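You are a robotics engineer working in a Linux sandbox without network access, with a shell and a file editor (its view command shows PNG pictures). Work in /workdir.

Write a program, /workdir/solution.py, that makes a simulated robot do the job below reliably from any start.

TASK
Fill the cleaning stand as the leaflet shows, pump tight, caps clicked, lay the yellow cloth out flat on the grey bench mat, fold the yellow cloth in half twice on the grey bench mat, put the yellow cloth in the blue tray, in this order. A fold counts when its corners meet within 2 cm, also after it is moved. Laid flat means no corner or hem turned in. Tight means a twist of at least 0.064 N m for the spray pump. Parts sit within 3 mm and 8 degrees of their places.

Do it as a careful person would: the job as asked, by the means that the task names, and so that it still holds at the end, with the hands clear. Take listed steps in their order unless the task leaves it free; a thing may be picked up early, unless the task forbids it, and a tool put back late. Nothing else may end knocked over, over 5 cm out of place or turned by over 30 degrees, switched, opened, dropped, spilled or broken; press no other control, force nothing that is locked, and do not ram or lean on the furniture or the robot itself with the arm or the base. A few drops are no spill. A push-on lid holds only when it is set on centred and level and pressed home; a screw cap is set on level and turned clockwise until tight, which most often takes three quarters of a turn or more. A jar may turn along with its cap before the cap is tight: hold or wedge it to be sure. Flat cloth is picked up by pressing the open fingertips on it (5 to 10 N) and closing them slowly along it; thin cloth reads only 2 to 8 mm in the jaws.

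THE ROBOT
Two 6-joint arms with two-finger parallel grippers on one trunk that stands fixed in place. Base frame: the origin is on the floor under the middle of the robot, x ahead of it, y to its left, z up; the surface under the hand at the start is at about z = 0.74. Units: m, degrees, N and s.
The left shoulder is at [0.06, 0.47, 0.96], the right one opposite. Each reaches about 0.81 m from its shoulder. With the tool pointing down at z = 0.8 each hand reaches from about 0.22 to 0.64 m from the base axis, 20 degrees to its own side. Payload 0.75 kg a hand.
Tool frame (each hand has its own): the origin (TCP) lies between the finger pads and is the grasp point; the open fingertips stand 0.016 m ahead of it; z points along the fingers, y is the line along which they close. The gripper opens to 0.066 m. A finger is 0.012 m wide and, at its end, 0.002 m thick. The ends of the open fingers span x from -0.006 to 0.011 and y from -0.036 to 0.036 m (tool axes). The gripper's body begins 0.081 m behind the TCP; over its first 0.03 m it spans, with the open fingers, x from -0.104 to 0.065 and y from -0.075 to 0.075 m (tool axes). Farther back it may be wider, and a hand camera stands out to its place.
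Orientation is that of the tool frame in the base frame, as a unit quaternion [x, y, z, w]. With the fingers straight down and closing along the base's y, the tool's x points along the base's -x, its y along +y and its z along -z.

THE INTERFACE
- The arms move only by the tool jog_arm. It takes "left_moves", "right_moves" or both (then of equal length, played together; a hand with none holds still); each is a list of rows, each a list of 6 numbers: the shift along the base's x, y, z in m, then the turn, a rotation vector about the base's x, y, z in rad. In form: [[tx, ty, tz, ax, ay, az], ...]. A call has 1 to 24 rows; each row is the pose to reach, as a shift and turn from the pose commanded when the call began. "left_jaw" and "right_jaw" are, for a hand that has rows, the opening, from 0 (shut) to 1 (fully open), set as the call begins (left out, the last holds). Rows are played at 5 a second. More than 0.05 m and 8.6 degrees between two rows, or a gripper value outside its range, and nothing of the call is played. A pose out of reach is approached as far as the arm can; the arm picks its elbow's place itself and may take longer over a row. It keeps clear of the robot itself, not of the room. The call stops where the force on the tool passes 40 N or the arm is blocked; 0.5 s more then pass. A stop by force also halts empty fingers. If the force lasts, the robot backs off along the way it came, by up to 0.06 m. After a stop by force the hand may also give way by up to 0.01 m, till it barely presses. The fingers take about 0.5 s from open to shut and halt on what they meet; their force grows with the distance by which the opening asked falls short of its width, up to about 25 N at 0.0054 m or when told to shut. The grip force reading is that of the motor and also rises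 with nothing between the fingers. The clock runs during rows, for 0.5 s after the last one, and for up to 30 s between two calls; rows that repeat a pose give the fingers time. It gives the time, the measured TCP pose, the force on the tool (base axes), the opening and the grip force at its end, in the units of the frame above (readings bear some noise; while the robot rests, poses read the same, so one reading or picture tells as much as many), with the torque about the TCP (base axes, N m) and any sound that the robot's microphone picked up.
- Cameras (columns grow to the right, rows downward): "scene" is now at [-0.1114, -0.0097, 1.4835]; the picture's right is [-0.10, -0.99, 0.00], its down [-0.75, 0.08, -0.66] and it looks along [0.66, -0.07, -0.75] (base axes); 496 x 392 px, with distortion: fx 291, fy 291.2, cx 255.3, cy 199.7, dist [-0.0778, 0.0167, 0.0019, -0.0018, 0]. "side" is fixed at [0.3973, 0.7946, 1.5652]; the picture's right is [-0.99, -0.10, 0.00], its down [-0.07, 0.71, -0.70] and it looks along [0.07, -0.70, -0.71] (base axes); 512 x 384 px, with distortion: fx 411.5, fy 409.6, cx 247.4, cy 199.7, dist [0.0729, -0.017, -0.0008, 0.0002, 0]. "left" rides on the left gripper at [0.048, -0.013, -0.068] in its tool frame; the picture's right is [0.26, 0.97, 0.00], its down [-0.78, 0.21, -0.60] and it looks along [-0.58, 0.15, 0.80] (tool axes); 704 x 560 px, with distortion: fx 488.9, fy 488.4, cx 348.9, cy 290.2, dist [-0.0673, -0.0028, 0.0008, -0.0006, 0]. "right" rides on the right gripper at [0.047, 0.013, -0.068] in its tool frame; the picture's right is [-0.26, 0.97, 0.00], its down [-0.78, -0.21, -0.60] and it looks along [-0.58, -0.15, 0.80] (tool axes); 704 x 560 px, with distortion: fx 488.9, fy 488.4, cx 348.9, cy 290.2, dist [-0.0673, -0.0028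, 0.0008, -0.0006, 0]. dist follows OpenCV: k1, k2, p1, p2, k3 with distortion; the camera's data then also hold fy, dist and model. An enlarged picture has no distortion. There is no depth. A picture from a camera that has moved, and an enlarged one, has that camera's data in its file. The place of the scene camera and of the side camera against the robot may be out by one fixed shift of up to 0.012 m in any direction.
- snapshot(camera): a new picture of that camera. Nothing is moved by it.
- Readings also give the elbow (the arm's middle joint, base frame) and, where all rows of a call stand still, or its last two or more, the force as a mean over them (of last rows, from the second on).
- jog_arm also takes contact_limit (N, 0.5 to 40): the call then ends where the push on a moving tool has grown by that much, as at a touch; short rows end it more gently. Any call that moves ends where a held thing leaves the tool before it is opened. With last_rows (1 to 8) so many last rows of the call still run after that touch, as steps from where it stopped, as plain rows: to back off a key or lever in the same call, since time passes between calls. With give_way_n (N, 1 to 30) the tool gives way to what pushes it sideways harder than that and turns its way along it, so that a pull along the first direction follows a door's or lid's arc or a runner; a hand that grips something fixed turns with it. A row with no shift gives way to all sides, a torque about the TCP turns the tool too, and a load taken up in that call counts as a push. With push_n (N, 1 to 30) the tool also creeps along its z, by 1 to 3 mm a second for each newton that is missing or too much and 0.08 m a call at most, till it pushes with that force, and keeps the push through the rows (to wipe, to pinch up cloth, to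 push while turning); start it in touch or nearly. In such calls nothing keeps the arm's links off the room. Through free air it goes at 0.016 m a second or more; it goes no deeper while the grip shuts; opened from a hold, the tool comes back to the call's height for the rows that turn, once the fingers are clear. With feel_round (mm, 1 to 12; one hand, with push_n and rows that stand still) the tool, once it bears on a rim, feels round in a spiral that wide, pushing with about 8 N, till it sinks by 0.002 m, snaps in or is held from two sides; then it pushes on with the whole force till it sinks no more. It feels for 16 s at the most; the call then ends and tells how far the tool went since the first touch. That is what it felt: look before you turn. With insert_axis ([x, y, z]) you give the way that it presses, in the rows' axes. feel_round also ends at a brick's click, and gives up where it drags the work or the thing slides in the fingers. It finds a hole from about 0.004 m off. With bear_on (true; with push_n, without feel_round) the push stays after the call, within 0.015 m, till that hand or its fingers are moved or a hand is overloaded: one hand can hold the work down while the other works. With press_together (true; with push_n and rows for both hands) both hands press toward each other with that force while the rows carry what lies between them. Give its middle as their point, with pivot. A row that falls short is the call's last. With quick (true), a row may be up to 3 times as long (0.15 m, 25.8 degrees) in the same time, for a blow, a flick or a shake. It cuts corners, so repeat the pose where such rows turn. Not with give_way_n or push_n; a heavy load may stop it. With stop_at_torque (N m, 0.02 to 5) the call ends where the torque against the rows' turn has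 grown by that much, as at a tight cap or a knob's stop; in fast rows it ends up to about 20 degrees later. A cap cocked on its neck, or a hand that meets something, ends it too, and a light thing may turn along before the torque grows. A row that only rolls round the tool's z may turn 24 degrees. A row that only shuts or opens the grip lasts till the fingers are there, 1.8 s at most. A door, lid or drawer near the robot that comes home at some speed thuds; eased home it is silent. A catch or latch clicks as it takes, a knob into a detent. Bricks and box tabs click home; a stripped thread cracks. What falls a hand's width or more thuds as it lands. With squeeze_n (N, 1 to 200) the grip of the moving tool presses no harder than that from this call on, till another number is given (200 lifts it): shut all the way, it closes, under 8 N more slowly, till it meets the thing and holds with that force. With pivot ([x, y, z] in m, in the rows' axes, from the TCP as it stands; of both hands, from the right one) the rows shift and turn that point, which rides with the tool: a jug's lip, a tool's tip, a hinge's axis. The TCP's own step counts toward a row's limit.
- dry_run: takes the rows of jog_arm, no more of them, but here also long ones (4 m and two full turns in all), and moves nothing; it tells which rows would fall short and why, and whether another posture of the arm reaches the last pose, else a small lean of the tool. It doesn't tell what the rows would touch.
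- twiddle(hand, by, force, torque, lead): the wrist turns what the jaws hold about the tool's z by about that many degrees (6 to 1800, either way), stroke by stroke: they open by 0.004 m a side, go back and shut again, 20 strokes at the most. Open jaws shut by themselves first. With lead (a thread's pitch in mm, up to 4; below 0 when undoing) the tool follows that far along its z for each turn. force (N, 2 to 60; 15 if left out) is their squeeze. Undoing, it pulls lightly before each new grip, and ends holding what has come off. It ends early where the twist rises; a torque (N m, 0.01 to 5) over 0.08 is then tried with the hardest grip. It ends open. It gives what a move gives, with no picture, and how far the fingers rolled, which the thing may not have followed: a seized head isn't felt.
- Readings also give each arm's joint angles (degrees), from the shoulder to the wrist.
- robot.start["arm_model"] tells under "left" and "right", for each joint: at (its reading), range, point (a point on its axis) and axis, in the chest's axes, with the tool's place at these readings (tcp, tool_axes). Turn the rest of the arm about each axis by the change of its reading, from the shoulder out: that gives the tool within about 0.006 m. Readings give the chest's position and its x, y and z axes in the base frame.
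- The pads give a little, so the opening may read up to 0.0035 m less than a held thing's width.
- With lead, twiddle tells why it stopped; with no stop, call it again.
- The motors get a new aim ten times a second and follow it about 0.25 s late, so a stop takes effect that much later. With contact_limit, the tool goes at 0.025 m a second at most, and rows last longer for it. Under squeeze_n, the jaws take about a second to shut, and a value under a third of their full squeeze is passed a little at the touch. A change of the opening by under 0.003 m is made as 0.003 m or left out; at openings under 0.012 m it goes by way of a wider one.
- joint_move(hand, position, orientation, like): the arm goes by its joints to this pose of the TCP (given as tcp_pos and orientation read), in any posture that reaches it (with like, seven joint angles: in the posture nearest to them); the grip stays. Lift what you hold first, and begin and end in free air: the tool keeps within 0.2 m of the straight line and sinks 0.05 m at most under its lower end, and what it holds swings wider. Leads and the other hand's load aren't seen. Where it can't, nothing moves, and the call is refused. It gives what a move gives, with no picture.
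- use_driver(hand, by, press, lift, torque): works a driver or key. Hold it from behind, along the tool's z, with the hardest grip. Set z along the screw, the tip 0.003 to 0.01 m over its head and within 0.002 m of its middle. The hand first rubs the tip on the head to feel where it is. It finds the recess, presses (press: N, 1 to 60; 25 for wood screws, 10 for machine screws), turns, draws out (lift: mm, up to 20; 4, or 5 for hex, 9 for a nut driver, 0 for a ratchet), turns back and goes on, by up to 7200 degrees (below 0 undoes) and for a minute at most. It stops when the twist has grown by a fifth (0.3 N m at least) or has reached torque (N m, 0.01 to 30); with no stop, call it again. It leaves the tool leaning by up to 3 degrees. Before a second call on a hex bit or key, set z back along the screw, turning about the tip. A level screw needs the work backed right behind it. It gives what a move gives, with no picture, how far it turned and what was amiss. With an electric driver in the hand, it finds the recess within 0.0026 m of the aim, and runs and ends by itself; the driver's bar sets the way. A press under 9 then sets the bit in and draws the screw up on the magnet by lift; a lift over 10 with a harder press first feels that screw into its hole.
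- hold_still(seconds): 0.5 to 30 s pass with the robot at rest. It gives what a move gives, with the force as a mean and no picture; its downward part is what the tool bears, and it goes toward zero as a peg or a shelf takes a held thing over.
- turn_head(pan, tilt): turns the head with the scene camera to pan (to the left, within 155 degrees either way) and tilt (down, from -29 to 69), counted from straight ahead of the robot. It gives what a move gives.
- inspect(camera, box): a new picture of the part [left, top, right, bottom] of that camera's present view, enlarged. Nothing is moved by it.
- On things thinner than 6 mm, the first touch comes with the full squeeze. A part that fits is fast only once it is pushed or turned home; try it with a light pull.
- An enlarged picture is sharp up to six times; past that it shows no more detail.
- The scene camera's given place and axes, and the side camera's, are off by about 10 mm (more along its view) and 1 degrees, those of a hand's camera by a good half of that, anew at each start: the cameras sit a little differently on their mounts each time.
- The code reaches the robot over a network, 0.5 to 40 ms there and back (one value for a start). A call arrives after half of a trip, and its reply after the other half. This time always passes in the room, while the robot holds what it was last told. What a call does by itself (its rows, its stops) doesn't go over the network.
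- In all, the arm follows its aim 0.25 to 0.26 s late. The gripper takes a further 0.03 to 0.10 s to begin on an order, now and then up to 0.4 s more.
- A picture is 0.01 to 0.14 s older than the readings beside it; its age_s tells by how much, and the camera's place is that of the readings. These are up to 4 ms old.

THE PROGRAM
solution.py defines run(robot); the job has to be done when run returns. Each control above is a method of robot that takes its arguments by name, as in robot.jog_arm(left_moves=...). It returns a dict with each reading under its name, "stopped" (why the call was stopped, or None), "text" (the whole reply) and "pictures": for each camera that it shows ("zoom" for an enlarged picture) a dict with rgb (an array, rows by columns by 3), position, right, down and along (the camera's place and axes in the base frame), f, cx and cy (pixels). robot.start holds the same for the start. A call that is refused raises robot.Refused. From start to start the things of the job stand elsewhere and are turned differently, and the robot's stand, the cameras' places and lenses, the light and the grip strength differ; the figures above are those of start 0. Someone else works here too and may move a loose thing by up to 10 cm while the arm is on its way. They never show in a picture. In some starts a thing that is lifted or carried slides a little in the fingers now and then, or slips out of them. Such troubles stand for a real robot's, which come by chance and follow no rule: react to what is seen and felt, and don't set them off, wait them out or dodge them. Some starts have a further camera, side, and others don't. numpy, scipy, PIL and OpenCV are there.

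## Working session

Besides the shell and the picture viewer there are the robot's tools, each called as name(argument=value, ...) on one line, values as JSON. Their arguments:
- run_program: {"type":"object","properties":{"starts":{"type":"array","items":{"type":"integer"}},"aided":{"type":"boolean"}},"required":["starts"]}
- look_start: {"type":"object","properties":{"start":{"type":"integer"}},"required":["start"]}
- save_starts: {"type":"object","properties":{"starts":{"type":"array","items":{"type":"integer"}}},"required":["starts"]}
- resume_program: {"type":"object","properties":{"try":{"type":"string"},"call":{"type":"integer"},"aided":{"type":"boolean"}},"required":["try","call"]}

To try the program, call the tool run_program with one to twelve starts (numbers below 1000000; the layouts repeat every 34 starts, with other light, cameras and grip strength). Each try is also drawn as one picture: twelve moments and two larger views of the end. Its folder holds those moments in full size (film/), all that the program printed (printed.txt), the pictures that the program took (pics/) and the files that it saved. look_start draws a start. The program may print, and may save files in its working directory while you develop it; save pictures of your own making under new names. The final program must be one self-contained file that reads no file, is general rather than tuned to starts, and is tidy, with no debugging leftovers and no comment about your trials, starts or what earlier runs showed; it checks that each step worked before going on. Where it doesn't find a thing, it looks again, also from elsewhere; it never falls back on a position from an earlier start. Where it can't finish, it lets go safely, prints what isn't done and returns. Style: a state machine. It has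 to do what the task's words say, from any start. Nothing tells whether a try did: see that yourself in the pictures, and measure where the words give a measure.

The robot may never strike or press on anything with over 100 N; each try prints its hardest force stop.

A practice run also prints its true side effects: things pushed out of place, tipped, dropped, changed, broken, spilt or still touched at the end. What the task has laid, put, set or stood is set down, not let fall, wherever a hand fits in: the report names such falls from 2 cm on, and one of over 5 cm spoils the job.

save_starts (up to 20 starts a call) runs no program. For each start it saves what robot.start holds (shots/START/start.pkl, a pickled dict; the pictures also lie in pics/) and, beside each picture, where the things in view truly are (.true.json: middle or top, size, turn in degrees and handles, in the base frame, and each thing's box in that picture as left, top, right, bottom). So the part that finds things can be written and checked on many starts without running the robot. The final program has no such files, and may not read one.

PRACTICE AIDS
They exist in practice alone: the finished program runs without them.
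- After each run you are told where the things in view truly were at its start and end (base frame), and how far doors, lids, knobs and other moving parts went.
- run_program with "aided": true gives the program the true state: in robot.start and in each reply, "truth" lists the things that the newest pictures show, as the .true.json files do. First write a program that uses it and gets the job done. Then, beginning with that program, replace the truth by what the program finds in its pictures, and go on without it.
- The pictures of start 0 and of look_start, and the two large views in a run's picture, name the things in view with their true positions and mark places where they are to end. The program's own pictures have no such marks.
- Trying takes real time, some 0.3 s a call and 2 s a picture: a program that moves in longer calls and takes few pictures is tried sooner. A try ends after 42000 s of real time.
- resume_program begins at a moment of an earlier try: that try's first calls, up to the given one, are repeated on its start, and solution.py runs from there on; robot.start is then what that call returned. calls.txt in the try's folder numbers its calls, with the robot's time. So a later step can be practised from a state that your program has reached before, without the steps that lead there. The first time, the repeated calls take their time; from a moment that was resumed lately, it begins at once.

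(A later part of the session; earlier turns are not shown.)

View /tmp/m1.png

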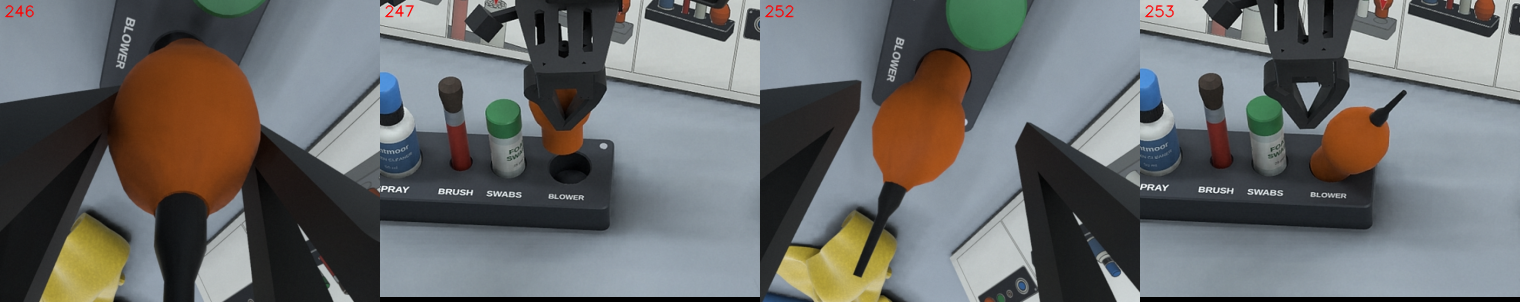

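View /tmp/m.png

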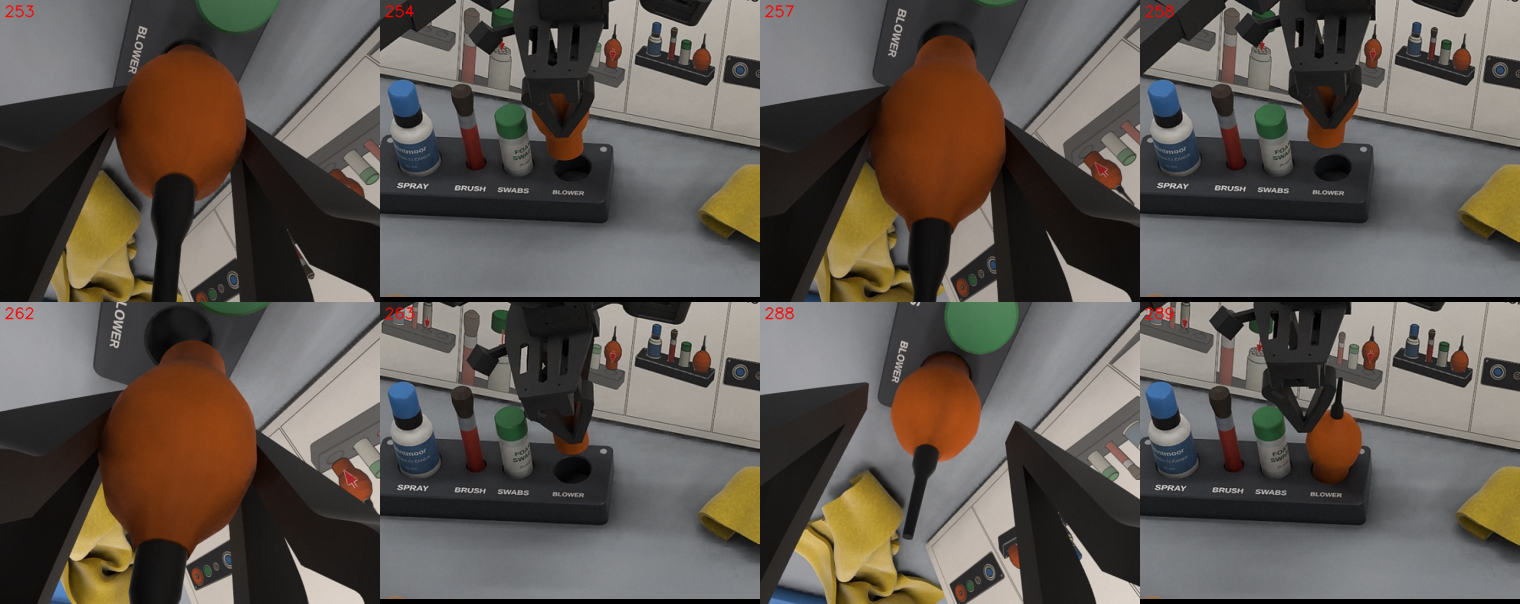

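```bash
cd /workdir/dev; cat > t_stat.py <<'E'
import sys,re,glob,collections
import numpy as np
S=collections.defaultdict(list); Tr=collections.Counter(); N=0
for d in sorted(sum((glob.glob(f'/workdir/runs/{r}_start*') for r in sys.argv[1:]),[])):
    L=open(d+'/notes.txt').read().replace('\n ',' ').split('\n'); name=None; seen=set(); cur=None; N+=1
    for l in L:
        m=re.match(r'\[(\d+) (\d+)s\] *(.*)',l)
        if not m: continue
        x=m.group(3)
        if x.startswith('STATE judge_cloth'): break
        if x.startswith('STATE mount'):
            name=x[12:]; cur=None
            if name not in seen: seen.add(name); cur=[d.split('/')[-1],[],'']; S[name].append(cur)
        elif x.startswith('STATE'): cur=None
        elif x.startswith('caught') and cur: cur[1].append(np.array(re.findall(r'[-\d.]+',x),float))
        elif x.startswith('Trouble'):
            Tr[x[11:]]+=1
            if cur: cur[2]=x[17:]
print(N,'runs')
for n,v in S.items():
    ok=[c for c in v if len(c[1])==1 and not c[2]]
    E=np.array([c[1][0] for c in ok])
    print(n,len(ok),'/',len(v),'err',E.mean(0).round(1),E.std(0).round(1),[(c[0][1:3]+':'+c[0][9:],len(c[1]),c[2][-14:]) for c in v if not(len(c[1])==1 and not c[2])])
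for k,c in Tr.most_common(): print(c,k)
E
python3 t_stat.py 014 015 016 017
```

```text
34 runs
spray bottle 31 / 34 err [-0.5  0.2 -2.2] [0.5 0.4 0.6] [('15:44', 2, ''), ('15:59', 2, ''), ('16:61', 2, '')]
spray pump 32 / 33 err [-0.3  0.4 -2.1] [0.7 0.6 1.2] [('15:65', 1, 'not sit right.')]
dust brush 28 / 34 err [-0.3  0.1 -2.3] [0.7 0.5 0.9] [('14:105', 2, ''), ('14:127', 2, ''), ('15:44', 2, ''), ('15:65', 2, ''), ('16:74', 2, ''), ('17:78', 2, '')]
swab tube 29 / 34 err [-0.2  0.2 -2. ] [0.4 0.6 1.1] [('14:105', 6, 'nto its place.'), ('14:108', 3, ''), ('15:37', 2, ''), ('15:59', 3, ''), ('17:62', 2, '')]
dust blower 23 / 34 err [-0.3  0.3 -2.7] [1.  1.  1.7] [('14:114', 1, 'not sit right.'), ('14:124', 6, 'nto its place.'), ('14:127', 1, 'not sit right.'), ('15:37', 3, ''), ('15:44', 4, ''), ('15:59', 2, ''), ('16:55', 2, ''), ('16:57', 2, ''), ('16:61', 2, ''), ('17:62', 2, ' another grip.'), ('17:76', 1, ' in its place.')]
blue cap 30 / 30 err [-0.2  0.2 -2.1] [0.7 0.8 1.2] []
green cap 30 / 33 err [-0.  -0.  -0.9] [0.5 0.7 1.2] [('14:126', 2, ''), ('15:65', 3, ''), ('17:141', 2, '')]
26 tighten: the pump has slipped in the fingers.
13 fetch: the spray pump is not where it was.
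6 fetch: no grip on the swab tube is within reach.
6 fetch: no grip on the spray pump is within reach.
6 fetch: no grip on the dust blower is within reach.
6 fetch: the fingers did not close on the spray pump.
4 mount: the dust blower does not sit right.
2 tighten: the fingers did not get round the spray pump.
2 fetch: the move was stopped: stopped in row 3 (left hand): the held thing left the tool; the commanded pose is now the measured one.
2 mount: the dust blower needs another grip.
1 tighten: the spray pump is not where it was.
1 mount: the swab tube does not go into its place.
1 fetch: the spray pump needs another grip.
1 tighten: the spray pump does not sit right.
1 mount: the dust blower does not go into its place.
1 mount: the spray pump does not sit right.
1 mount: the spray pump is not in its place.
1 tighten: the spray pump is not in its place.
1 fetch: the dust blower is not where it was.
1 mount: the dust blower is not in its place.
1 recover: the move was stopped: stopped in row 1 (left hand): the held thing left the tool; the commanded pose is now the measured one.
1 fetch: the green cap is not where it was.
```

```bash
cd /workdir/dev; cat > t_ins2.py <<'E'
import sys,re,glob
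from dv import *
name=sys.argv[1]
for d in sorted(sum((glob.glob(f'/workdir/runs/{r}_start*') for r in sys.argv[2:]),[])):
    L=open(d+'/notes.txt').read().replace('\n ',' ').split('\n'); on=False; rec={}
    for l in L:
        m=re.match(r'\[(\d+) (\d+)s\] *(.*)',l)
        if not m: continue
        n,x=int(m.group(1)),m.group(3)
        if x=='STATE mount '+name and not rec: on=True
        elif on and x.startswith('ranged'): rec['r']=x[7:]
        elif on and x.startswith('caught'): rec['n']=n; rec['e']=np.array(re.findall(r'[-\d.]+',x),float); on=False
    if 'n' not in rec: continue
    R=Run(d.split('/')[-1]); n=rec['n']; a=R.L[n][1]['args']; h='left' if 'left_moves' in a else 'right'
    t0,t1=R.tool(n-3,h),R.tool(n,h); c0=np.array(R.T[n-3][name]['centre']); c1=np.array(R.T[n][name]['centre']); fin=R.T[-1][name]
    goal=t1.p-rec['e']*1e-3
    pred=c0+(goal-t0.p); hole=np.array(fin['centre'])
    if fin['tilt']>5: hole=hole*np.nan
    print(d.split('/')[-1][1:].replace('_start',':').ljust(7),h[0],'move',((goal-t0.p)[:2]*1e3).round(1),'aimerr',((pred-hole)[:2]*1e3).round(1),'tilt',R.T[n-3][name]['tilt'],R.T[n][name]['tilt'],'err',rec['e'],'slide %.1f'%(((c1-t1.p)-(c0-t0.p))[2]*1e3),'toolx',t0.R[:2,0].round(1),rec['r'])
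E
python3 t_ins2.py "dust blower" 014 015 016 017
```

```text
Traceback (most recent call last):
  File "/workdir/dev/t_ins2.py", line 19, in <module>
    print(d.split('/')[-1][1:].replace('_start',':').ljust(7),h[0],'move',((goal-t0.p)[:2]*1e3).round(1),'aimerr',((pred-hole)[:2]*1e3).round(1),'tilt',R.T[n-3][name]['tilt'],R.T[n][name]['tilt'],'err',rec['e'],'slide %.1f'%(((c1-t1.p)-(c0-t0.p))[2]*1e3),'toolx',t0.R[:2,0].round(1),rec['r'])
                                                                                                                                                                                                                                                                                           ~~~^^^^^
KeyError: 'r'
```

```bash
cd /workdir/dev; sed -i "s/rec\['r'\])/rec.get('r',''))/" t_ins2.py; python3 t_ins2.py "dust blower" 014 015 016 017
```

```text
14:105  l move [ 0.4 -0.9] aimerr [-1.6  0.1] tilt 1 2 err [2.26 0.22 1.74] slide 0.6 toolx [-0.8  0.6] 
14:107  l move [ 0.3 -5.2] aimerr [ 0.3 -0.2] tilt 1 1 err [-0.03  1.45 -2.56] slide 0.2 toolx [0.1 1. ] 
14:108  l move [-1.5 -1.6] aimerr [-1.5 -0.6] tilt 0 1 err [ 0.42  0.14 -1.7 ] slide 0.1 toolx [-0.3 -0.9] 
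14:114  l move [0.1 0.3] aimerr [-0.9 -0.7] tilt 1 7 err [1.69 3.21 2.74] slide 0.1 toolx [-0.3 -1. ] 
14:116  l move [-0.3 -1.8] aimerr [0.7 0.2] tilt 1 5 err [ 0.56  1.87 -4.34] slide 2.0 toolx [ 0.1 -1. ] 
14:124  r move [-1.2  0.6] aimerr [-3.2 -2.4] tilt 1 4 err [2.89 0.62 6.01] slide 0.3 toolx [-0.6 -0.6] 
14:126  l move [ 1.  -0.8] aimerr [-2.  -1.8] tilt 1 2 err [ 0.05  0.82 -2.88] slide 0.1 toolx [-0.8 -0.5] 
14:127  r move [-2.7 -1.5] aimerr [-2.7 -0.5] tilt 1 2 err [3.21 2.17 4.87] slide -0.3 toolx [-0.6 -0.7] 
15:34   l move [4.9 0.9] aimerr [1.9 0.9] tilt 2 1 err [-1.95  0.62 -4.56] slide -0.1 toolx [-0.8 -0.5] [0.87 0.87] [-0.2  -0.27  0.32]
15:37   l move [-0.6  2.7] aimerr [-0.6 -0.3] tilt 1 8 err [3.23 2.45 1.74] slide 3.0 toolx [ 0.1 -1. ] [0.66 0.88] [0.31 0.15 1.58]
15:39   l move [ 1.1 -3.4] aimerr [ 1.1 -0.4] tilt 1 6 err [1.53 2.76 1.28] slide 2.0 toolx [0.1 1. ] [0.88 0.9 ] [-0.02  0.11  0.39]
15:44   r move [0.7 6.6] aimerr [ 0.7 -0.4] tilt 5 6 err [ 1.08 -0.12  3.31] slide 0.5 toolx [-0.6 -0.6] [0.76 0.79] [ 0.31  0.28 -0.32]
15:48   l move [-0.6 -1.2] aimerr [ 1.4 -0.2] tilt 1 0 err [-0.52 -0.1  -2.38] slide 0.4 toolx [ 0.1 -1. ] [0.89 0.9 ] [0.02 0.09 0.11]
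15:56   r move [-0.9  2.2] aimerr [0.1 0.2] tilt 1 1 err [ 0.07 -1.22 -0.93] slide 0.0 toolx [-0.5 -0.6] [0.8 0.8] [-0.5  -0.48  1.05]
15:59   r move [-0.2  1.3] aimerr [ 1.8 -0.7] tilt 4 6 err [3.47 1.44 2.08] slide 1.8 toolx [-0.6 -0.7] [0.84 0.86] [ 0.4   0.25 -0.17]
15:65   l move [0.2 1.5] aimerr [ 0.2 -0.5] tilt 2 0 err [-1.4  -0.73 -2.1 ] slide -0.0 toolx [ 0.1 -1. ] [0.7  0.86] [-0.2   0.01 -1.51]
16:35   l move [1.8 0.9] aimerr [ 0.8 -0.1] tilt 0 0 err [-0.96 -0.38 -2.89] slide 0.3 toolx [-0.3 -1. ] [0.78 0.88] [-0.03 -0.68  0.01]
16:40   l move [-1.  -0.1] aimerr [-0.  -1.1] tilt 1 3 err [-0.37  0.41 -3.02] slide 0.6 toolx [-0.1  1. ] [0.85 0.84] [ 0.02 -0.1  -0.4 ]
16:46   l move [ 0.8 -4.8] aimerr [ 0.8 -0.8] tilt 1 1 err [-0.36  0.81 -2.45] slide 0.6 toolx [-0.1  1. ] [0.87 0.9 ] [ 0.24 -0.34 -0.27]
16:55   l move [ 1.5 -1.4] aimerr [ 0.5 -0.4] tilt 1 5 err [-0.01 -2.73  2.56] slide 0.3 toolx [-0.1  1. ] [0.88 0.87] [-0.    0.03  0.18]
16:57   l move [ 1.3 -2.7] aimerr [ 0.3 -0.7] tilt 1 6 err [ 0.58 -2.22  3.67] slide 0.4 toolx [-0.1  1. ] [0.9  0.91] [-0.16  0.25  0.25]
16:61   l move [ 2. -0.] aimerr [1. 1.] tilt 1 5 err [ 0.8  -3.39  4.01] slide 0.6 toolx [-0.3 -1. ] [0.76 0.89] [ 0.05 -0.18  1.19]
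16:67   l move [1.4 1.9] aimerr [ 1.4 -1.1] tilt 0 0 err [-0.9   0.19 -2.5 ] slide -0.9 toolx [-0.3 -0.9] [0.72 0.89] [-0.02 -0.88  0.05]
16:73   l move [1.6 1.3] aimerr [ 1.6 -0.7] tilt 2 1 err [-1.34 -0.67 -1.85] slide -0.3 toolx [0.1 1. ] [0.84 0.87] [-0.2   0.52  0.66]
16:74   l move [-0.5 -1.8] aimerr [-0.5 -0.8] tilt 1 0 err [-0.17  0.19 -3.04] slide 0.1 toolx [-0.1  1. ] [0.88 0.88] [-0.11  0.06 -0.65]
17:102  l move [3.6 2.7] aimerr [2.6 0.7] tilt 2 1 err [-1.69  0.53 -5.14] slide 0.4 toolx [-0.8 -0.6] [0.77 0.82] [0.2  0.52 0.69]
17:141  l move [ 1.1 -2.5] aimerr [ 1.1 -0.5] tilt 1 1 err [-1.26  1.15 -4.57] slide -0.7 toolx [0.1 1. ] [0.89 0.88] [-0.03  0.02 -0.06]
17:192  r move [-0.   2.5] aimerr [-0.  -0.5] tilt 1 1 err [ 0.14 -0.99 -4.49] slide 0.2 toolx [-0.6 -0.6] [0.76 0.79] [-0.77 -0.68  1.35]
17:62   l move [ 3.  -4.3] aimerr [ 2.  -1.3] tilt 1 9 err [ 0.52 -3.49  1.95] slide 2.4 toolx [-0.1  1. ] [0.55 0.83] [-0.37  0.8   1.04]
17:76   l move [-1.8 -4.3] aimerr [nan nan] tilt 1 9 err [-1.08 -4.1   0.42] slide 1.7 toolx [-0.1  1. ] [0.75 0.85] [-0.04  0.2   1.07]
17:78   r move [0.6 4. ] aimerr [0.6 1. ] tilt 1 1 err [-0.11 -1.49 -5.03] slide 1.0 toolx [-0.6 -0.6] [0.78 0.79] [0.27 0.14 0.16]
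17:80   l move [ 0.4 -4.5] aimerr [-0.6 -1.5] tilt 1 1 err [ 0.31  0.67 -2.14] slide -0.3 toolx [-0.1  1. ] [0.89 0.9 ] [ 0.19 -0.24  0.19]
17:83   l move [0.8 1. ] aimerr [-0.2  1. ] tilt 1 2 err [-1.47  0.59 -2.69] slide -0.4 toolx [ 0.1 -1. ] [0.76 0.9 ] [0.2  0.26 1.08]
17:93   r move [-0.6 -1. ] aimerr [-0.6 -0. ] tilt 1 0 err [ 0.31 -0.27 -3.74] slide 0.6 toolx [-0.6 -0.7] [0.77 0.79] [-0.3  -0.28  0.73]
```

```bash
cd /workdir/dev; cat > t_ins3.py <<'E'
import sys,re,glob,collections
from dv import *
S=collections.defaultdict(list); AT=[]
for d in sorted(sum((glob.glob(f'/workdir/runs/{r}_start*') for r in sys.argv[1:]),[])):
    L=open(d+'/notes.txt').read().replace('\n ',' ').split('\n'); R=Run(d.split('/')[-1]); name=None
    for l in L:
        m=re.match(r'\[(\d+) (\d+)s\] *(.*)',l)
        if not m: continue
        n,x=int(m.group(1)),m.group(3)
        if x.startswith('STATE mount'): name=x[12:]; n0=n
        elif x.startswith('at ['): AT.append(np.array(re.findall(r'[-\d.]+',x),float))
        elif x.startswith('in ['):
            a=R.L[n][1]['args']; h='left' if 'left_moves' in a else 'right'; T=R.T[n][name]; fin=R.T[-1][name]
            sl=(R.tool(n,h).local(np.array(T['centre']))-R.tool(n0,h).local(np.array(R.T[n0][name]['centre'])))*1e3
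            S[name].append((round((R.w[n][h]-R.w[n0][h])*1e3,1),round(length(sl)),T['tilt'],round((T['centre'][2]-fin['centre'][2])*1e3),float(re.findall(r'[-\d.]+',x)[2])))
print('at',np.mean(AT,0),np.std(AT,0))
for n,v in S.items():
    v=np.array(v); print(n,len(v),'dw',np.percentile(v[:,0],[0,10,50,100]),'slide',np.percentile(v[:,1],[50,90,100]),'tilt',np.percentile(v[:,2],[50,90,100]),'high',np.percentile(v[:,3],[50,90,100]),'z',np.percentile(v[:,4],[0,50,90,100]))
print(sorted(S['dust blower']))
E
python3 t_ins3.py 015 016 017
```

```text
at [-0.05  0.06  1.28] [1.14 1.02 1.44]
spray bottle 26 dw [-0.4  0.   0.   0.2] slide [2. 5. 6.] tilt [0. 0. 1.] high [ 0.  0. 29.] z [-0.4   1.1   1.44  5.54]
spray pump 26 dw [-0.1  0.   0.   0. ] slide [ 4.5  9.  16. ] tilt [ 1.   2.5 41. ] high [10.  31.5 57. ] z [-2.34  1.61  3.8   4.54]
blue cap 23 dw [-0.4  0.   0.   0. ] slide [2. 5. 7.] tilt [0. 1. 1.] high [1. 1. 4.] z [0.61 1.67 2.4  5.24]
dust brush 26 dw [-1.  -0.2  0.   0.5] slide [3. 7. 8.] tilt [1. 2. 2.] high [0. 0. 3.] z [0.2  0.95 1.56 1.77]
swab tube 26 dw [-0.8  0.   0.   0.4] slide [3.5 5.5 7. ] tilt [0. 1. 3.] high [0. 0. 0.] z [-2.03  0.42  1.36  3.26]
green cap 26 dw [-0.2  -0.15  0.    0.2 ] slide [3. 6. 8.] tilt [1.  1.5 7. ] high [1. 2. 4.] z [-0.47  1.35  2.25  2.75]
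dust blower 31 dw [-4.1 -2.4 -0.3  0.4] slide [ 6. 16. 22.] tilt [ 1. 10. 18.] high [ 0. 18. 53.] z [-4.61  0.45  3.78 11.88]
[(-4.1, 22, 18, 53, -1.85), (-3.5, 14, 13, 15, 2.39), (-3.2, 17, 5, 21, 9.82), (-2.4, 9, 4, 4, -2.52), (-2.3, 12, 10, 10, 3.78), (-2.2, 3, 1, 0, -4.61), (-2.2, 10, 10, 12, 3.34), (-1.6, 17, 10, 18, 11.88), (-1.3, 16, 6, 2, -0.05), (-1.1, 8, 4, 1, 0.28), (-0.6, 4, 4, 1, -0.1), (-0.6, 8, 0, 0, -1.82), (-0.4, 2, 1, 0, -0.37), (-0.4, 8, 1, 0, -1.76), (-0.4, 9, 2, 0, 3.66), (-0.3, 13, 15, 18, 6.58), (0.0, 1, 0, 0, -0.78), (0.0, 1, 0, 0, -0.47), (0.0, 3, 0, 0, 1.41), (0.0, 4, 1, 0, 0.48), (0.0, 4, 1, 0, 0.58), (0.0, 10, 1, 0, 0.37), (0.1, 3, 0, 0, 0.45), (0.2, 3, 0, 0, 1.4), (0.2, 3, 1, 0, -0.87), (0.2, 4, 0, 0, -0.15), (0.2, 6, 1, 0, 0.26), (0.3, 1, 0, 0, 1.46), (0.3, 2, 2, 0, 0.99), (0.3, 5, 2, 0, 1.74), (0.4, 9, 1, 0, 1.34)]
```

```bash
cd /workdir; cat parts/p50_shapes.py | sed -n 150,258p; cat parts/p60_see.py | sed -n 60,192p
```

```text
        points, tangents = self.shape.edges(self.pose.local(view.pose.p))
        points, tangents = self.pose.world(points), tangents @ self.pose.R.T
        pixels = view.project(points)
        shown = view.shows(pixels, 4)
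        shown[shown] = ~self.covered(points[shown], view, others)
        along = unit(view.project(points + tangents * 0.1 * MM) - pixels)
        return points[shown], along[shown, ::-1] * [1, -1]

    def covered(self, points, view, others):
        """Which of these points of it the other things hide."""
        covered = np.zeros(len(points), bool)
        for other in others:
            if other is not self and len(points) and other.in_line_with(self, view.pose.p):
                covered |= other.shape.hides(other.pose.local(points), other.pose.local(view.pose.p))
        return covered

    def in_line_with(self, other, eye):
        spans = [(thing.point(thing.shape.height / 2) - eye, np.hypot(thing.shape.radius, thing.shape.height / 2))
                 for thing in (self, other)]
        return angle_between(spans[0][0], spans[1][0]) < sum(size / length(way) for way, size in spans)


def gradients(view, blur):
    """The picture's slopes along its columns and rows, in units of its own grain."""
    if ("slopes", blur) not in view.cache:
        tone = cv2.GaussianBlur(np.sqrt(view.rgb.astype(np.float32) + 12), (0, 0), blur)
        slopes = [cv2.Sobel(tone, cv2.CV_32F, *order, ksize=1) for order in ((1, 0), (0, 1))]
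        grain = 2.5 * np.median(length(slopes[0][::5, ::5])) + 0.25 / blur
        view.cache["slopes", blur] = [(slope / grain) for slope in slopes]
    return view.cache["slopes", blur]


def edge_strength(view, pixels, normals, blur):
    """How clearly an edge with the given normal runs through each pixel; pixels are (points, tries, 2)."""
    dx, dy = (sample(slope, pixels) for slope in gradients(view, blur))
    nx, ny = normals[:, 0, None, None], normals[:, 1, None, None]
    return np.maximum(length(dx * nx + dy * ny) - 0.7 * length(dx * ny - dy * nx), 0)


def twists(shifts=(), turns=(), about=np.zeros(3)):
    """The ways a thing may have moved, each of one standard error; about is taken from its origin."""
    return np.array([np.r_[shift, 0, 0, 0] for shift in shifts] + [np.r_[np.cross(about, w), w] for w in turns])


def twisted(pose, twist):
    return Pose(pose.p + twist[:3], turn(twist[3:]) @ pose.R)


def take_best(thing, views, tries, others=(), coarse=1.0 * MM):
    """Give the thing that one of these twists at which its edges show best; returns how well they do."""
    total, count = np.zeros(len(tries)), 8
    for view in views:
        points, normals = thing.edges(view, others)
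        if len(points) > 5:
            points, normals = (part[::1 + len(points) // 130] for part in (points, normals))
            blur = 1.0 if coarse < 1.6 * view.pixel_size(thing.pose.p) else 2.5
            turns = Rotation.from_rotvec(tries[:, 3:]).as_matrix()
            moved = np.einsum("tij,nj->nti", turns, points - thing.pose.p) + thing.pose.p + tries[:, :3]
            total += np.tanh(edge_strength(view, view.project(moved), normals, blur) / 2).sum(0)
            count += len(points)
    thing.pose = twisted(thing.pose, tries[total.argmax()])
    return total.max() / count


def fit_edges(thing, views, freedom, others=(), reaches=(3, 1.8, 1.2, 0.9)):
    """Move the thing within its freedom till its edges lie on those in the views.

    Returns the share of its edges that the views bear out.
    """
    start, amounts = thing.pose, np.zeros(len(freedom))
    for reach in np.array(reaches) * MM:
        rows, misses, weights, borne = [np.zeros((0, len(freedom)))], [[]], [[]], 0
        for view in views:
            points, normals = thing.edges(view, others)
            if len(points) < 6:
                continue
            size, pixels = view.pixel_size(points.mean(0)), view.project(points)
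            steps = np.linspace(-1, 1, 21) * max(reach / size, 2.5)
            strength = edge_strength(view, pixels[:, None] + steps[:, None] * normals[:, None], normals, 1.0)
            left, here, right = strength[:, :-2], strength[:, 1:-1], strength[:, 2:]
            peaks = np.where((here >= left) & (here >= right), here, 0)
            pick = np.arange(len(points)), (np.sqrt(peaks) * (1 - 0.6 * (steps[1:-1] / steps[-1]) ** 2)).argmax(1)
            shift = 0.5 * (right - left)[pick] / np.maximum((2 * here - left - right)[pick], 1e-6)
            found = (steps[1:-1][pick[1]] + np.clip(shift, -0.5, 0.5) * (steps[1] - steps[0])) * size
            moves = freedom[:, None, :3] + np.cross(freedom[:, None, 3:], points - thing.pose.p)
            rows.append(np.einsum("knc,nc->nk", view.project(points + moves * 1e-3) - pixels, normals) * size / 1e-3)
            misses.append(found)
            weights.append(np.tanh(peaks[pick] / 2) ** 2 / (0.4 * MM + 1.5 * size) ** 2)
            borne += np.sum((peaks[pick] > 0.8) & (np.abs(found) < 0.45 * MM + 0.7 * size))
        rows, misses, weights = np.concatenate(rows), np.concatenate(misses), np.concatenate(weights)
        step = np.zeros(len(freedom))
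        for _ in range(5):
            weighted = rows.T * weights / (1 + ((misses - rows @ step) / (reach / 3)) ** 2)
            step = np.linalg.solve(weighted @ rows + np.eye(len(freedom)), weighted @ misses - amounts)
        amounts += step
        thing.pose = twisted(start, amounts @ freedom)
    return borne / (len(misses) + 8)


def grid_of(*axes):
    """All sums of one twist from each list."""
    return np.array([sum(choice) for choice in itertools.product(*axes)])


def level_search(reach, step):
    steps = np.arange(-reach, reach + step / 2, step)[:, None]
    return grid_of(steps * np.eye(6)[0], steps * np.eye(6)[1])


        count += shown
    return (total / count).astype(np.float32)


def likely_poses(rest, views, allowed, count):
    """The allowed places where a resting thing's colours show best, as (score, pose); blanks count on open ground only."""
    border = int(max(np.hypot(*spot[:2]) for spot in rest.spots + rest.blanks) * MM / CELL) + 2
    window = tuple(slice(max(0, along.min() - border), along.max() + border) for along in np.nonzero(allowed))
    cells, allowed = CELLS[window], allowed[window]
    maps = {kind: votes(views, cells, *kind) for kind in {spot[2:] for spot in rest.spots}}

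    ground = ndimage.binary_erosion(allowed, iterations=3, border_value=1) | ~ndimage.binary_fill_holes(allowed)

    def mean_of(spots, yaw, weight=1):
        shifts = [rot_z(yaw) @ [x, y, 0] * MM / CELL for x, y, *_ in spots]
        return np.mean([cv2.warpAffine(maps[spot[2:]] * weight, np.float32([[1, 0, -shift[1]], [0, 1, -shift[0]]]),
                                       allowed.shape[::-1]) for spot, shift in zip(spots, shifts)], 0)

    groups = [[spot for spot in rest.spots if spot[4] == colour] for colour in {spot[4] for spot in rest.spots}]
    scores = np.array([np.prod([mean_of(group, yaw) for group in groups], 0) ** (1 / len(groups))
                       - mean_of(rest.blanks, yaw, ground) for yaw in rest.yaws])
    best = cv2.GaussianBlur(scores.max(0), (0, 0), 0.8) * allowed
    peaks = np.argwhere((best == ndimage.maximum_filter(best, 7)) & (best > 0.08))
    peaks = peaks[np.argsort(-best[tuple(peaks.T)])[:count]]
    return [(best[i, j], Pose(cells[i, j], rot_z(rest.yaws[scores[:, i, j].argmax()])) * rest.pose) for i, j in peaks]


def colour_share(name, thing, views, others=()):
    """How well a part's bands of colour show where it is supposed to be; None if they are out of sight."""
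    found = []
    for view in views:
        for radius, z, colour in PARTS[name].bands:
            centre, axis = thing.point(z * MM), thing.pose.R[:, 2]
            point = (centre + unit(np.cross(axis, np.cross(view.pose.p - centre, axis))) * radius * MM)[None]
            if view.shows(view.project(point), 3)[0] and not thing.covered(point, view, others)[0]:
                found.append(likeness(view.pick(tones(view), view.project(point)), colour)[0])
    return np.mean(found) if found else None


def table_freedom(thing, shift):
    """How a thing that rests on the table may be off its supposed pose."""
    axis = thing.pose.R[:, 2]
    shifts = np.diag([shift, shift, 1.0 * MM])
    if is_lying(thing):
        return twists(shifts, [UP * 8 * DEG, np.cross(UP, axis) * 2 * DEG], axis * thing.shape.height * 0.6)
    if isinstance(thing.shape, Slab):
        return twists(shifts, [UP * 3 * DEG])
    return twists(shifts, np.eye(3)[:2] * 0.3 * DEG)


def home_in(thing, views, others=(), reach=6 * MM):
    """Fit a resting thing that is known to about that reach; returns the share of its edges that show."""
    take_best(thing, views, level_search(reach, max(1.0 * MM, reach / 7)), others, reach / 3)
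    if is_lying(thing):
        take_best(thing, views, twists(np.outer(np.arange(-18, 19) * MM, thing.pose.R[:, 2] * [1, 1, 0])), others)
    if isinstance(thing.shape, Slab) or is_lying(thing):
        step = min(1.5 * DEG, 1.2 * MM / thing.shape.radius)
        take_best(thing, views, grid_of(yaw_search(thing, 7 * step, step), level_search(2 * MM, 1 * MM)), others)
    return fit_edges(thing, views, table_freedom(thing, 3 * MM), others)


def is_lying(thing):
    return abs(thing.pose.R[2, 2]) < 0.7


def yaw_search(thing, reach, step):
    return twists(turns=np.outer(np.arange(-reach, reach + step / 2, step), UP),
                  about=thing.pose.R[:, 2] * thing.shape.height * 0.7)


def best_heading(thing, pivot, views, others):
    """The lying thing, turned about the pivot and shifted a little to where its edges show best."""
    def trial(yaw):
        choice = Thing(thing.shape, Pose(pivot, rot_z(yaw)) * thing.pose.shifted(-pivot))
        tries = grid_of(yaw_search(choice, 8 * DEG, 4 * DEG), level_search(10 * MM, 2.5 * MM))
        return take_best(choice, views, tries, others, 2 * MM), choice

    choices = [choice for _, choice in sorted(map(trial, np.arange(0, 360, 20) * DEG), key=lambda pair: -pair[0])[:4]]
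    return max(choices, key=lambda choice: home_in(choice, views, others, 3 * MM))


def sharpest(views, point, count):
    """The views that show the point, the sharpest first."""
    showing = [view for view in views if view.shows(view.project(point[None]), 10)[0]]
    return sorted(showing, key=lambda view: view.pixel_size(point))[:count]


def search(shape, rest, views, allowed, others=(), count=3):
    """The best match for a resting thing on the allowed cells, as (colour score, share of edges, thing)."""
    found = []
    for score, pose in likely_poses(rest, views, allowed, count):
        if not found or score > 0.5 * found[0][0]:
            thing = Thing(shape, pose)
            near = sharpest(views, thing.point(shape.height / 2), 5)
            if is_lying(thing):
                thing = best_heading(thing, (pose * rest.pose.inverse()).p, near[:4], others)
            found.append((score, home_in(thing, near, others, 14 * MM if isinstance(shape, Slab) else 6 * MM), thing))
    return max(found, key=lambda match: match[0] * match[1], default=(0, 0, None))


def find_mat(views):
    """The cells of the grey mat, with what stands on it."""
    grey = (votes(views, CELLS, 0, 0, "grey") > 0.5).astype(np.uint8)
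    _, labels, stats, _ = cv2.connectedComponentsWithStats(cv2.morphologyEx(grey, cv2.MORPH_OPEN, np.ones((5, 5))))
    if len(stats) < 2:
        raise Trouble("the grey mat is not in sight")
    cells = np.argwhere(labels == 1 + stats[1:, cv2.CC_STAT_AREA].argmax())
    near = cells[cells[:, 0] < cells[:, 0].min() + 0.25 / CELL]
    mat = np.zeros(grey.shape, bool)
    mat[int(np.percentile(near[:, 0], 0.6)):, near[:, 1].min():int(np.percentile(near[:, 1], 99.8)) + 1] = True
    return mat


def find_leaflet(landmarks, stand, mat, view):
    """The leaflet behind the stand: on the plane of most landmarks there, where the view shows print."""
    points = landmarks[(landmarks[:, 2] > TABLE + 0.03) & (length((landmarks - stand)[:, :2]) < 0.4)] - stand

    def support(plane):
        return np.sum(np.abs(points @ heading(plane[0]) - points[:, 2] * np.tan(LEAFLET_LEAN) - plane[1]) < 0.003)

    yaw, depth = max(itertools.product(np.arange(-30, 31) * DEG, np.arange(0.03, 0.26, 0.003)), key=support)
    R = rot_z(yaw) @ rot_y(LEAFLET_LEAN - np.pi / 2)
    middle = stand + heading(yaw) * depth + R @ (LEAFLET.size * [0.5, 0, -1])
    sides = np.arange(-0.5, 0.35, 0.003)
    sheet = middle + sides[:, None, None] * R[:, 1] + np.arange(-0.1, 0.08, 0.003)[:, None] * R[:, 0]
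    busy = np.tanh(sample(length(np.concatenate(gradients(view, 1.0), 2)), view.project(sheet)) / 3).mean(1)
    busy[sheet[:, 0, 1] > CELLS[mat][:, 1].max() + 0.02] = 0
    side = sides[ndimage.uniform_filter1d(busy, int(LEAFLET.size[1] / 0.003), mode="constant").argmax()]
    leaflet = Thing(LEAFLET, Pose(middle + side * R[:, 1], R))
    take_best(leaflet, [view], twists(np.outer(np.arange(-0.04, 0.02, 0.002), R[:, 1])))
    return leaflet
```

```bash
cd /workdir; grep -v "STATE choose" runs/017_start80/notes.txt | sed -n 12,50p | cut -c1-230; cd dev; python3 t_part.py 017_start80 "spray pump" 40 50
```

```text
[35 49s]   in [-0.02  0.33  0.76]
[39 52s]   mounted spray bottle 0.8 [-1.44 -0.66  1.44] 1.3317909167056339
[39 52s]   TRUE spray bottle ([0.549, 0.357, 0.786], 0, 35.0, [0.745, 0.827]) None
[39 52s] STATE fetch spray pump
[41 63s]   hover spray pump 0.7965367965367965 [ 1.11  1.32 -1.06]
[42 64s]   at [-0.16  0.22  0.1 ]
[43 66s]   width 14.8 13.2
[44 68s]   < jog_arm stopped in row 3 (left hand): the held thing left the tool; the commanded pose is now the measured one | stopped in row 3 (left hand): the held thing left the tool; the commanded pose is now the measured one
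[44 68s] Trouble in fetch: the move was stopped: stopped in row 3 (left hand): the held thing left the tool; the commanded pose is now the measured one.
[44 68s] STATE recover spray pump
[45 70s]   < jog_arm stopped in row 1 (left hand): the held thing left the tool; the commanded pose is now the measured one | stopped in row 1 (left hand): the held thing left the tool; the commanded pose is now the measured one
[45 70s] Trouble in recover: the move was stopped: stopped in row 1 (left hand): the held thing left the tool; the commanded pose is now the measured one.
[45 70s] STATE recover spray pump
[57 82s]   on seat spray pump 0.22077922077922077 0.0
[57 82s] STATE fetch spray pump
[60 97s]   hover spray pump 0.7037037037037037 [-2.89 17.83  1.51]
[61 99s]   at [1.34 0.01 2.86]
[62 101s]   width 0.0 13.2
[64 103s] Trouble in fetch: the fingers did not close on the spray pump.
[64 103s] STATE recover spray pump
[72 112s]   on seat spray pump 0.2077922077922078 0.0
[72 112s] STATE fetch spray pump
[75 127s]   hover spray pump 0.5555555555555556 [-2.35 17.2  13.6 ]
[76 129s]   at [ 0.37 -0.47  1.37]
[77 131s]   width 0.0 13.2
[79 134s] Trouble in fetch: the fingers did not close on the spray pump.
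[79 134s] STATE recover spray pump
[87 142s]   on seat spray pump 0.21428571428571427 0.0
[87 142s] STATE fetch spray pump
[90 156s]   hover spray pump 0.6129032258064516 [-2.04 16.98 13.57]
[91 159s]   at [0.01 0.86 0.67]
[92 160s]   width 0.0 13.2
[94 163s] Trouble in fetch: the fingers did not close on the spray pump.
[94 163s] STATE recover spray pump
[102 171s]   on seat spray pump 0.2077922077922078 0.0
[102 171s] STATE fetch spray pump
[105 185s]   hover spray pump 0.43661971830985913 [-2.16 16.66  1.83]
[106 187s]   at [ 0.15 -0.33  1.96]
[107 189s]   width 0.0 13.2
40 l 18  [281. 485. 821.] z [-0.24 -0.28 -0.93] y [-0.12  0.96 -0.26] w 32.9 F [1.4, 0.2, 5.3] | [0.323, 0.472, 0.753] 94 loc [-58.  -0.  56.]
42 l 5  [285. 471. 759.] z [-0.24 -0.28 -0.93] y [-0.12  0.96 -0.26] w 32.9 F [-3.2, 0.7, 8.3] | [0.323, 0.472, 0.753] 94 loc [-38.  -2.  -4.]
43 l 2  [286. 471. 758.] z [-0.24 -0.28 -0.93] y [-0.12  0.96 -0.26] w 14.8 F [-4.4, 0.3, 7.2] | [0.324, 0.471, 0.752] 91 loc [-38.  -3.  -3.]
44 l 3 stopped in row 3 (left hand): the held thing left the tool; the commanded pose is now the measured one [285. 471. 789.] z [-0.25 -0.28 -0.93] y [-0.12  0.96 -0.26] w 0.0 F [-4.4, -1.5, -0.1] | [0.307, 0.492, 0.751] 90 loc [-33.  27.  23.]
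45 l 1 stopped in row 1 (left hand): the held thing left the tool; the commanded pose is now the measured one [285. 472. 786.] z [-0.25 -0.28 -0.93] y [-0.12  0.96 -0.26] w 0.0 F [-2.6, -0.8, -0.8] | [0.307, 0.492, 0.751] 90 loc [-31.  26.  21.]
46 l 4  [285. 471. 758.] z [-0.25 -0.29 -0.93] y [-0.12  0.96 -0.27] w 0.0 F [-4.0, -1.1, 5.7] | [0.307, 0.492, 0.751] 90 loc [-24.  20.  -5.]
47 l 1  [286. 464. 762.] z [-0.25 -0.3  -0.92] y [-0.12  0.95 -0.28] w 22.4 F [-2.2, -9.5, 14.3] | [0.307, 0.494, 0.751] 90 loc [-25.  29.  -4.]
48 l 5  [282. 481. 822.] z [-0.26 -0.3  -0.92] y [-0.12  0.95 -0.28] w 25.1 F [-0.5, -1.3, -9.3] | [0.305, 0.501, 0.751] 90 loc [-43.  36.  54.]
49 l 0  [285. 482. 823.] z [-0.25 -0.3  -0.92] y [-0.12  0.95 -0.28] w 25.1 F [-1.0, 0.1, -5.0] | [0.305, 0.501, 0.751] 90 loc [-40.  35.  56.]
50 l 2  [286. 483. 823.] z [-0.24 -0.3  -0.92] y [-0.12  0.95 -0.27] w 37.0 F [4.3, 1.2, -6.7] | [0.305, 0.501, 0.751] 90 loc [-38.  35.  57.]
```

```bash
cd /workdir; grep -v "STATE choose\|TRUE twist" runs/017_start93/notes.txt | awk '/STATE tighten/{f=1} f{print} /STATE fetch blue cap/{exit}' | cut -c1-150 | grep -v "twisted" | head -50; grep -c "TRUE twist" runs/017_start*/notes.txt
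```

```text
[68 111s] STATE tighten spray pump
[71 120s]   hover spray pump 0.8333333333333334 [ 1.89 -0.31 -1.2 ]
[72 121s]   at [-1.66 -0.77 -0.53]
[73 123s]   width 21.2 22.4
[85 136s]   at [-0.37 -1.23  1.45]
[86 138s]   width 21.6 22.4
[102 154s]   at [-1.24 -1.93  2.02]
[103 155s]   width 21.6 22.4
[116 165s]   mounted spray pump 0.7864406779661017 [ 0.   -0.55 -4.05] 0.5258943878797491
[116 165s]   screwed False 4.048440651270191
[116 165s]   TRUE spray pump ([0.549, 0.107, 0.806], 0, -122.0, [0.762, 0.85]) ([0.549, 0.107, 0.786], 0, -98.0, [0.745, 0.827])
[116 165s] STATE tighten spray pump
[118 169s]   hover spray pump 0.8421052631578947 [ 1.25  0.94 -0.62]
[119 171s]   at [0.28 0.16 1.54]
[120 173s]   width 21.6 22.4
[121 174s]   < jog_arm stopped in row 3 (left hand): the force on the tool passed its limit at 40 N (the readings are from after the stop); the comman
[121 174s] Trouble in tighten: the pump has slipped in the fingers.
[121 174s] STATE recover spray pump
[122 176s]   < jog_arm  | stops so far: 1, the hardest at 40 N
[123 179s]   < jog_arm  | stops so far: 1, the hardest at 40 N
[124 180s]   < joint_move  | stops so far: 1, the hardest at 40 N
[125 183s]   < jog_arm  | stops so far: 1, the hardest at 40 N
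[128 183s] STATE tighten spray pump
[129 187s]   < jog_arm  | stops so far: 1, the hardest at 40 N
[130 187s]   hover spray pump 0.8666666666666667 [ 1.04  0.42 -0.22]
[131 189s]   < jog_arm  | stops so far: 1, the hardest at 40 N
[131 189s]   at [-1.67 -0.98  2.27]
[132 191s]   < jog_arm  | stops so far: 1, the hardest at 40 N
[132 191s]   width 21.6 22.4
[133 193s]   < jog_arm  | stops so far: 1, the hardest at 40 N
[135 194s]   < jog_arm  | stops so far: 1, the hardest at 40 N
[137 196s]   < jog_arm  | stops so far: 1, the hardest at 40 N
[139 197s]   < jog_arm  | stops so far: 1, the hardest at 40 N
[141 198s]   < jog_arm  | stops so far: 1, the hardest at 40 N
[142 199s]   < jog_arm  | stops so far: 1, the hardest at 40 N
[143 204s]   < jog_arm  | stops so far: 1, the hardest at 40 N
[144 205s]   < jog_arm  | stops so far: 1, the hardest at 40 N
[144 205s]   at [-1.32 -0.52  0.01]
[145 206s]   < jog_arm  | stops so far: 1, the hardest at 40 N
[145 206s]   width 21.6 22.4
[146 208s]   < jog_arm  | stops so far: 1, the hardest at 40 N
[148 210s]   < jog_arm  | stops so far: 1, the hardest at 40 N
[150 211s]   < jog_arm  | stops so far: 1, the hardest at 40 N
[152 212s]   < jog_arm  | stops so far: 1, the hardest at 40 N
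[154 214s]   < jog_arm  | stops so far: 1, the hardest at 40 N
[155 215s]   < jog_arm  | stops so far: 1, the hardest at 40 N
[156 219s]   < jog_arm  | stops so far: 1, the hardest at 40 N
[157 220s]   < jog_arm  | stops so far: 1, the hardest at 40 N
[157 220s]   at [-0.43  0.6   0.75]
[158 222s]   < jog_arm  | stops so far: 1, the hardest at 40 N
runs/017_start102/notes.txt:27
runs/017_start141/notes.txt:18
runs/017_start192/notes.txt:38
runs/017_start62/notes.txt:28
runs/017_start76/notes.txt:35
runs/017_start78/notes.txt:44
runs/017_start80/notes.txt:0
runs/017_start83/notes.txt:33
runs/017_start93/notes.txt:85
```

```bash
cd /workdir/dev; python3 - <<'E'
from dv import *
R=Run('017_start80')
print([n for n in R.shots() if 38<n<80])
b=restored(R.dir+'/state/0039.pkl')
for n,t in b.things.items(): print(n,(t.pose.p*1e3).round(),t.pose.R[:,2].round(2))
P=[41,54,57,60,75,90]
cv2.imwrite('/tmp/m.png',mont([cv2.imread(R.dir+'/img/%04d.png'%n) for n in P],3,480,list(map(str,P))))
print(R.T[60]['spray pump'])
E
grep "TRUE twist" ../runs/017_start93/notes.txt | awk '{print $1,$6,$12,$14,$16,$19}' | tr '\n' '|' | cut -c1-3000
```

```text
[39, 41, 54, 55, 56, 57, 59, 60, 69, 70, 71, 72, 74, 75]
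leaflet [705. 270. 871.] [-0.93 -0.16  0.34]
stand [540. 298. 738.] [0. 0. 1.]
block [327. 363. 738.] [0. 0. 1.]
tray [ 443. -279.  740.] [0. 0. 1.]
dust blower [489. 399. 738.] [0. 0. 1.]
dust brush [329. 393. 742.] [ 0. -0.  1.]
post [326. 333. 740.] [0. 0. 1.]
green cap [310. 226. 739.] [-0.  0.  1.]
blue cap [364.  28. 739.] [-0. -0.  1.]
spray pump [361. 478. 755.] [-0.99 -0.15 -0.07]
swab tube [380. 248. 738.] [0. 0. 1.]
spray bottle [544. 359. 742.] [0.02 0.01 1.  ]
{'name': 'spray pump', 'centre': [0.305, 0.501, 0.751], 'size': [0.022, 0.022, 0.088], 'yaw': 106.0, 'tilt': 90, 'foot_top_z': [0.737, 0.764]}
[75 0.05 -63.0 -78.0 0.809 1|[77 0.05 -71.0 -110.0 0.811 2|[79 0.15 -77.0 -144.0 0.809 4|[81 0.17 -77.0 -160.0 0.809 4|[88 0.13 -78.0 -174.0 0.809 4|[90 0.06 -78.0 161.0 0.809 4|[92 -0.01 -91.0 151.0 0.808 3|[94 0.06 -94.0 133.0 0.812 6|[96 0.13 -92.0 108.0 0.811 6|[98 0.12 -92.0 92.0 0.811 6|[105 0.06 -91.0 58.0 0.808 5|[107 0.02 -91.0 19.0 0.809 4|[109 0.11 -98.0 -10.0 0.808 4|[111 0.13 -98.0 -23.0 0.808 4|[134 0.08 -95.0 -66.0 0.807 4|[136 0.07 -98.0 -102.0 0.812 3|[138 0.12 -124.0 -114.0 0.806 4|[140 0.15 -124.0 -120.0 0.806 4|[147 0.07 -122.0 -152.0 0.806 5|[149 0.07 -131.0 -180.0 0.81 3|[151 0.17 -145.0 158.0 0.806 4|[153 0.18 -145.0 145.0 0.806 4|[160 0.08 -150.0 116.0 0.806 5|[162 0.05 -156.0 83.0 0.808 4|[164 0.07 -162.0 54.0 0.808 4|[166 0.15 -162.0 41.0 0.808 4|[189 0.05 -163.0 7.0 0.804 3|[191 -0.03 -173.0 -22.0 0.805 2|[193 0.19 162.0 -32.0 0.804 3|[195 0.22 162.0 -37.0 0.804 3|[202 0.21 159.0 -45.0 0.804 4|[204 0.08 150.0 -52.0 0.804 4|[206 0.03 126.0 -52.0 0.804 3|[208 0.13 102.0 -52.0 0.805 4|[210 0.25 82.0 -52.0 0.804 4|[212 0.25 81.0 -52.0 0.804 4|[219 0.19 74.0 -52.0 0.804 3|[221 0.09 59.0 -52.0 0.804 3|[223 0.0 34.0 -52.0 0.804 2|[225 0.14 14.0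 -52.0 0.81 5|[227 0.19 -1.0 -52.0 0.804 5|[229 0.18 -2.0 -52.0 0.804 5|[231 0.16 -2.0 -52.0 0.804 5|[238 0.2 -4.0 -52.0 0.804 4|[240 0.07 -18.0 -52.0 0.804 3|[242 0.03 -42.0 -52.0 0.804 3|[244 0.11 -65.0 -52.0 0.804 4|[246 0.19 -73.0 -52.0 0.804 4|[248 0.25 -75.0 -52.0 0.804 4|[255 0.05 -90.0 -52.0 0.804 4|[257 0.07 -111.0 -52.0 0.804 3|[259 0.04 -135.0 -52.0 0.804 3|[261 0.11 -157.0 -52.0 0.804 4|[263 0.23 -168.0 -52.0 0.804 3|[265 0.3 177.0 -52.0 0.804 5|[272 0.18 173.0 -53.0 0.804 4|[274 0.11 167.0 -52.0 0.804 4|[276 0.0 143.0 -52.0 0.804 3|[278 0.0 120.0 -51.0 0.804 3|[280 0.12 103.0 -52.0 0.804 3|[282 0.22 98.0 -52.0 0.804 4|[293 0.22 88.0 -52.0 0.804 5|[295 0.12 83.0 -52.0 0.804 4|[297 0.02 61.0 -52.0 0.804 3|[299 0.09 41.0 -52.0 0.807 4|[301 0.21 22.0 -53.0 0.804 4|[303 0.22 21.0 -52.0 0.804 4|[310 0.23 19.0 -52.0 0.804 4|[312 0.04 10.0 -52.0 0.804 3|[314 0.02 -14.0 -52.0 0.804 2|[316 0.06 -37.0 -52.0 0.804 3|[318 0.08 -59.0 -52.0 0.804 4|[320 0.26 -63.0 -52.0 0.804 4|[327 0.16 -73.0 -52.0 0.804 3|[329 0.04 -98.0 -52.0 0.804 3|[331 0.02 -122.0 -52.0 0.803 2|[333 0.07 -145.0 -52.0 0.804 3|[335 0.24 -158.0 -52.0 0.804 4|[337 0.2 -158.0 -53.0 0.804 4|[344 0.17 -161.0 -52.0 0.804 3|[346 0.09 174.0 -52.0 0.804 3|[348 -0.01 150.0 -52.0 0.804 2|[350 0.15 135.0 -52.0 0.807 4|[352 0.24 133.0 -52.0 0.807 4|[354 0.18 133.0 -52.0 0.807 4|
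```

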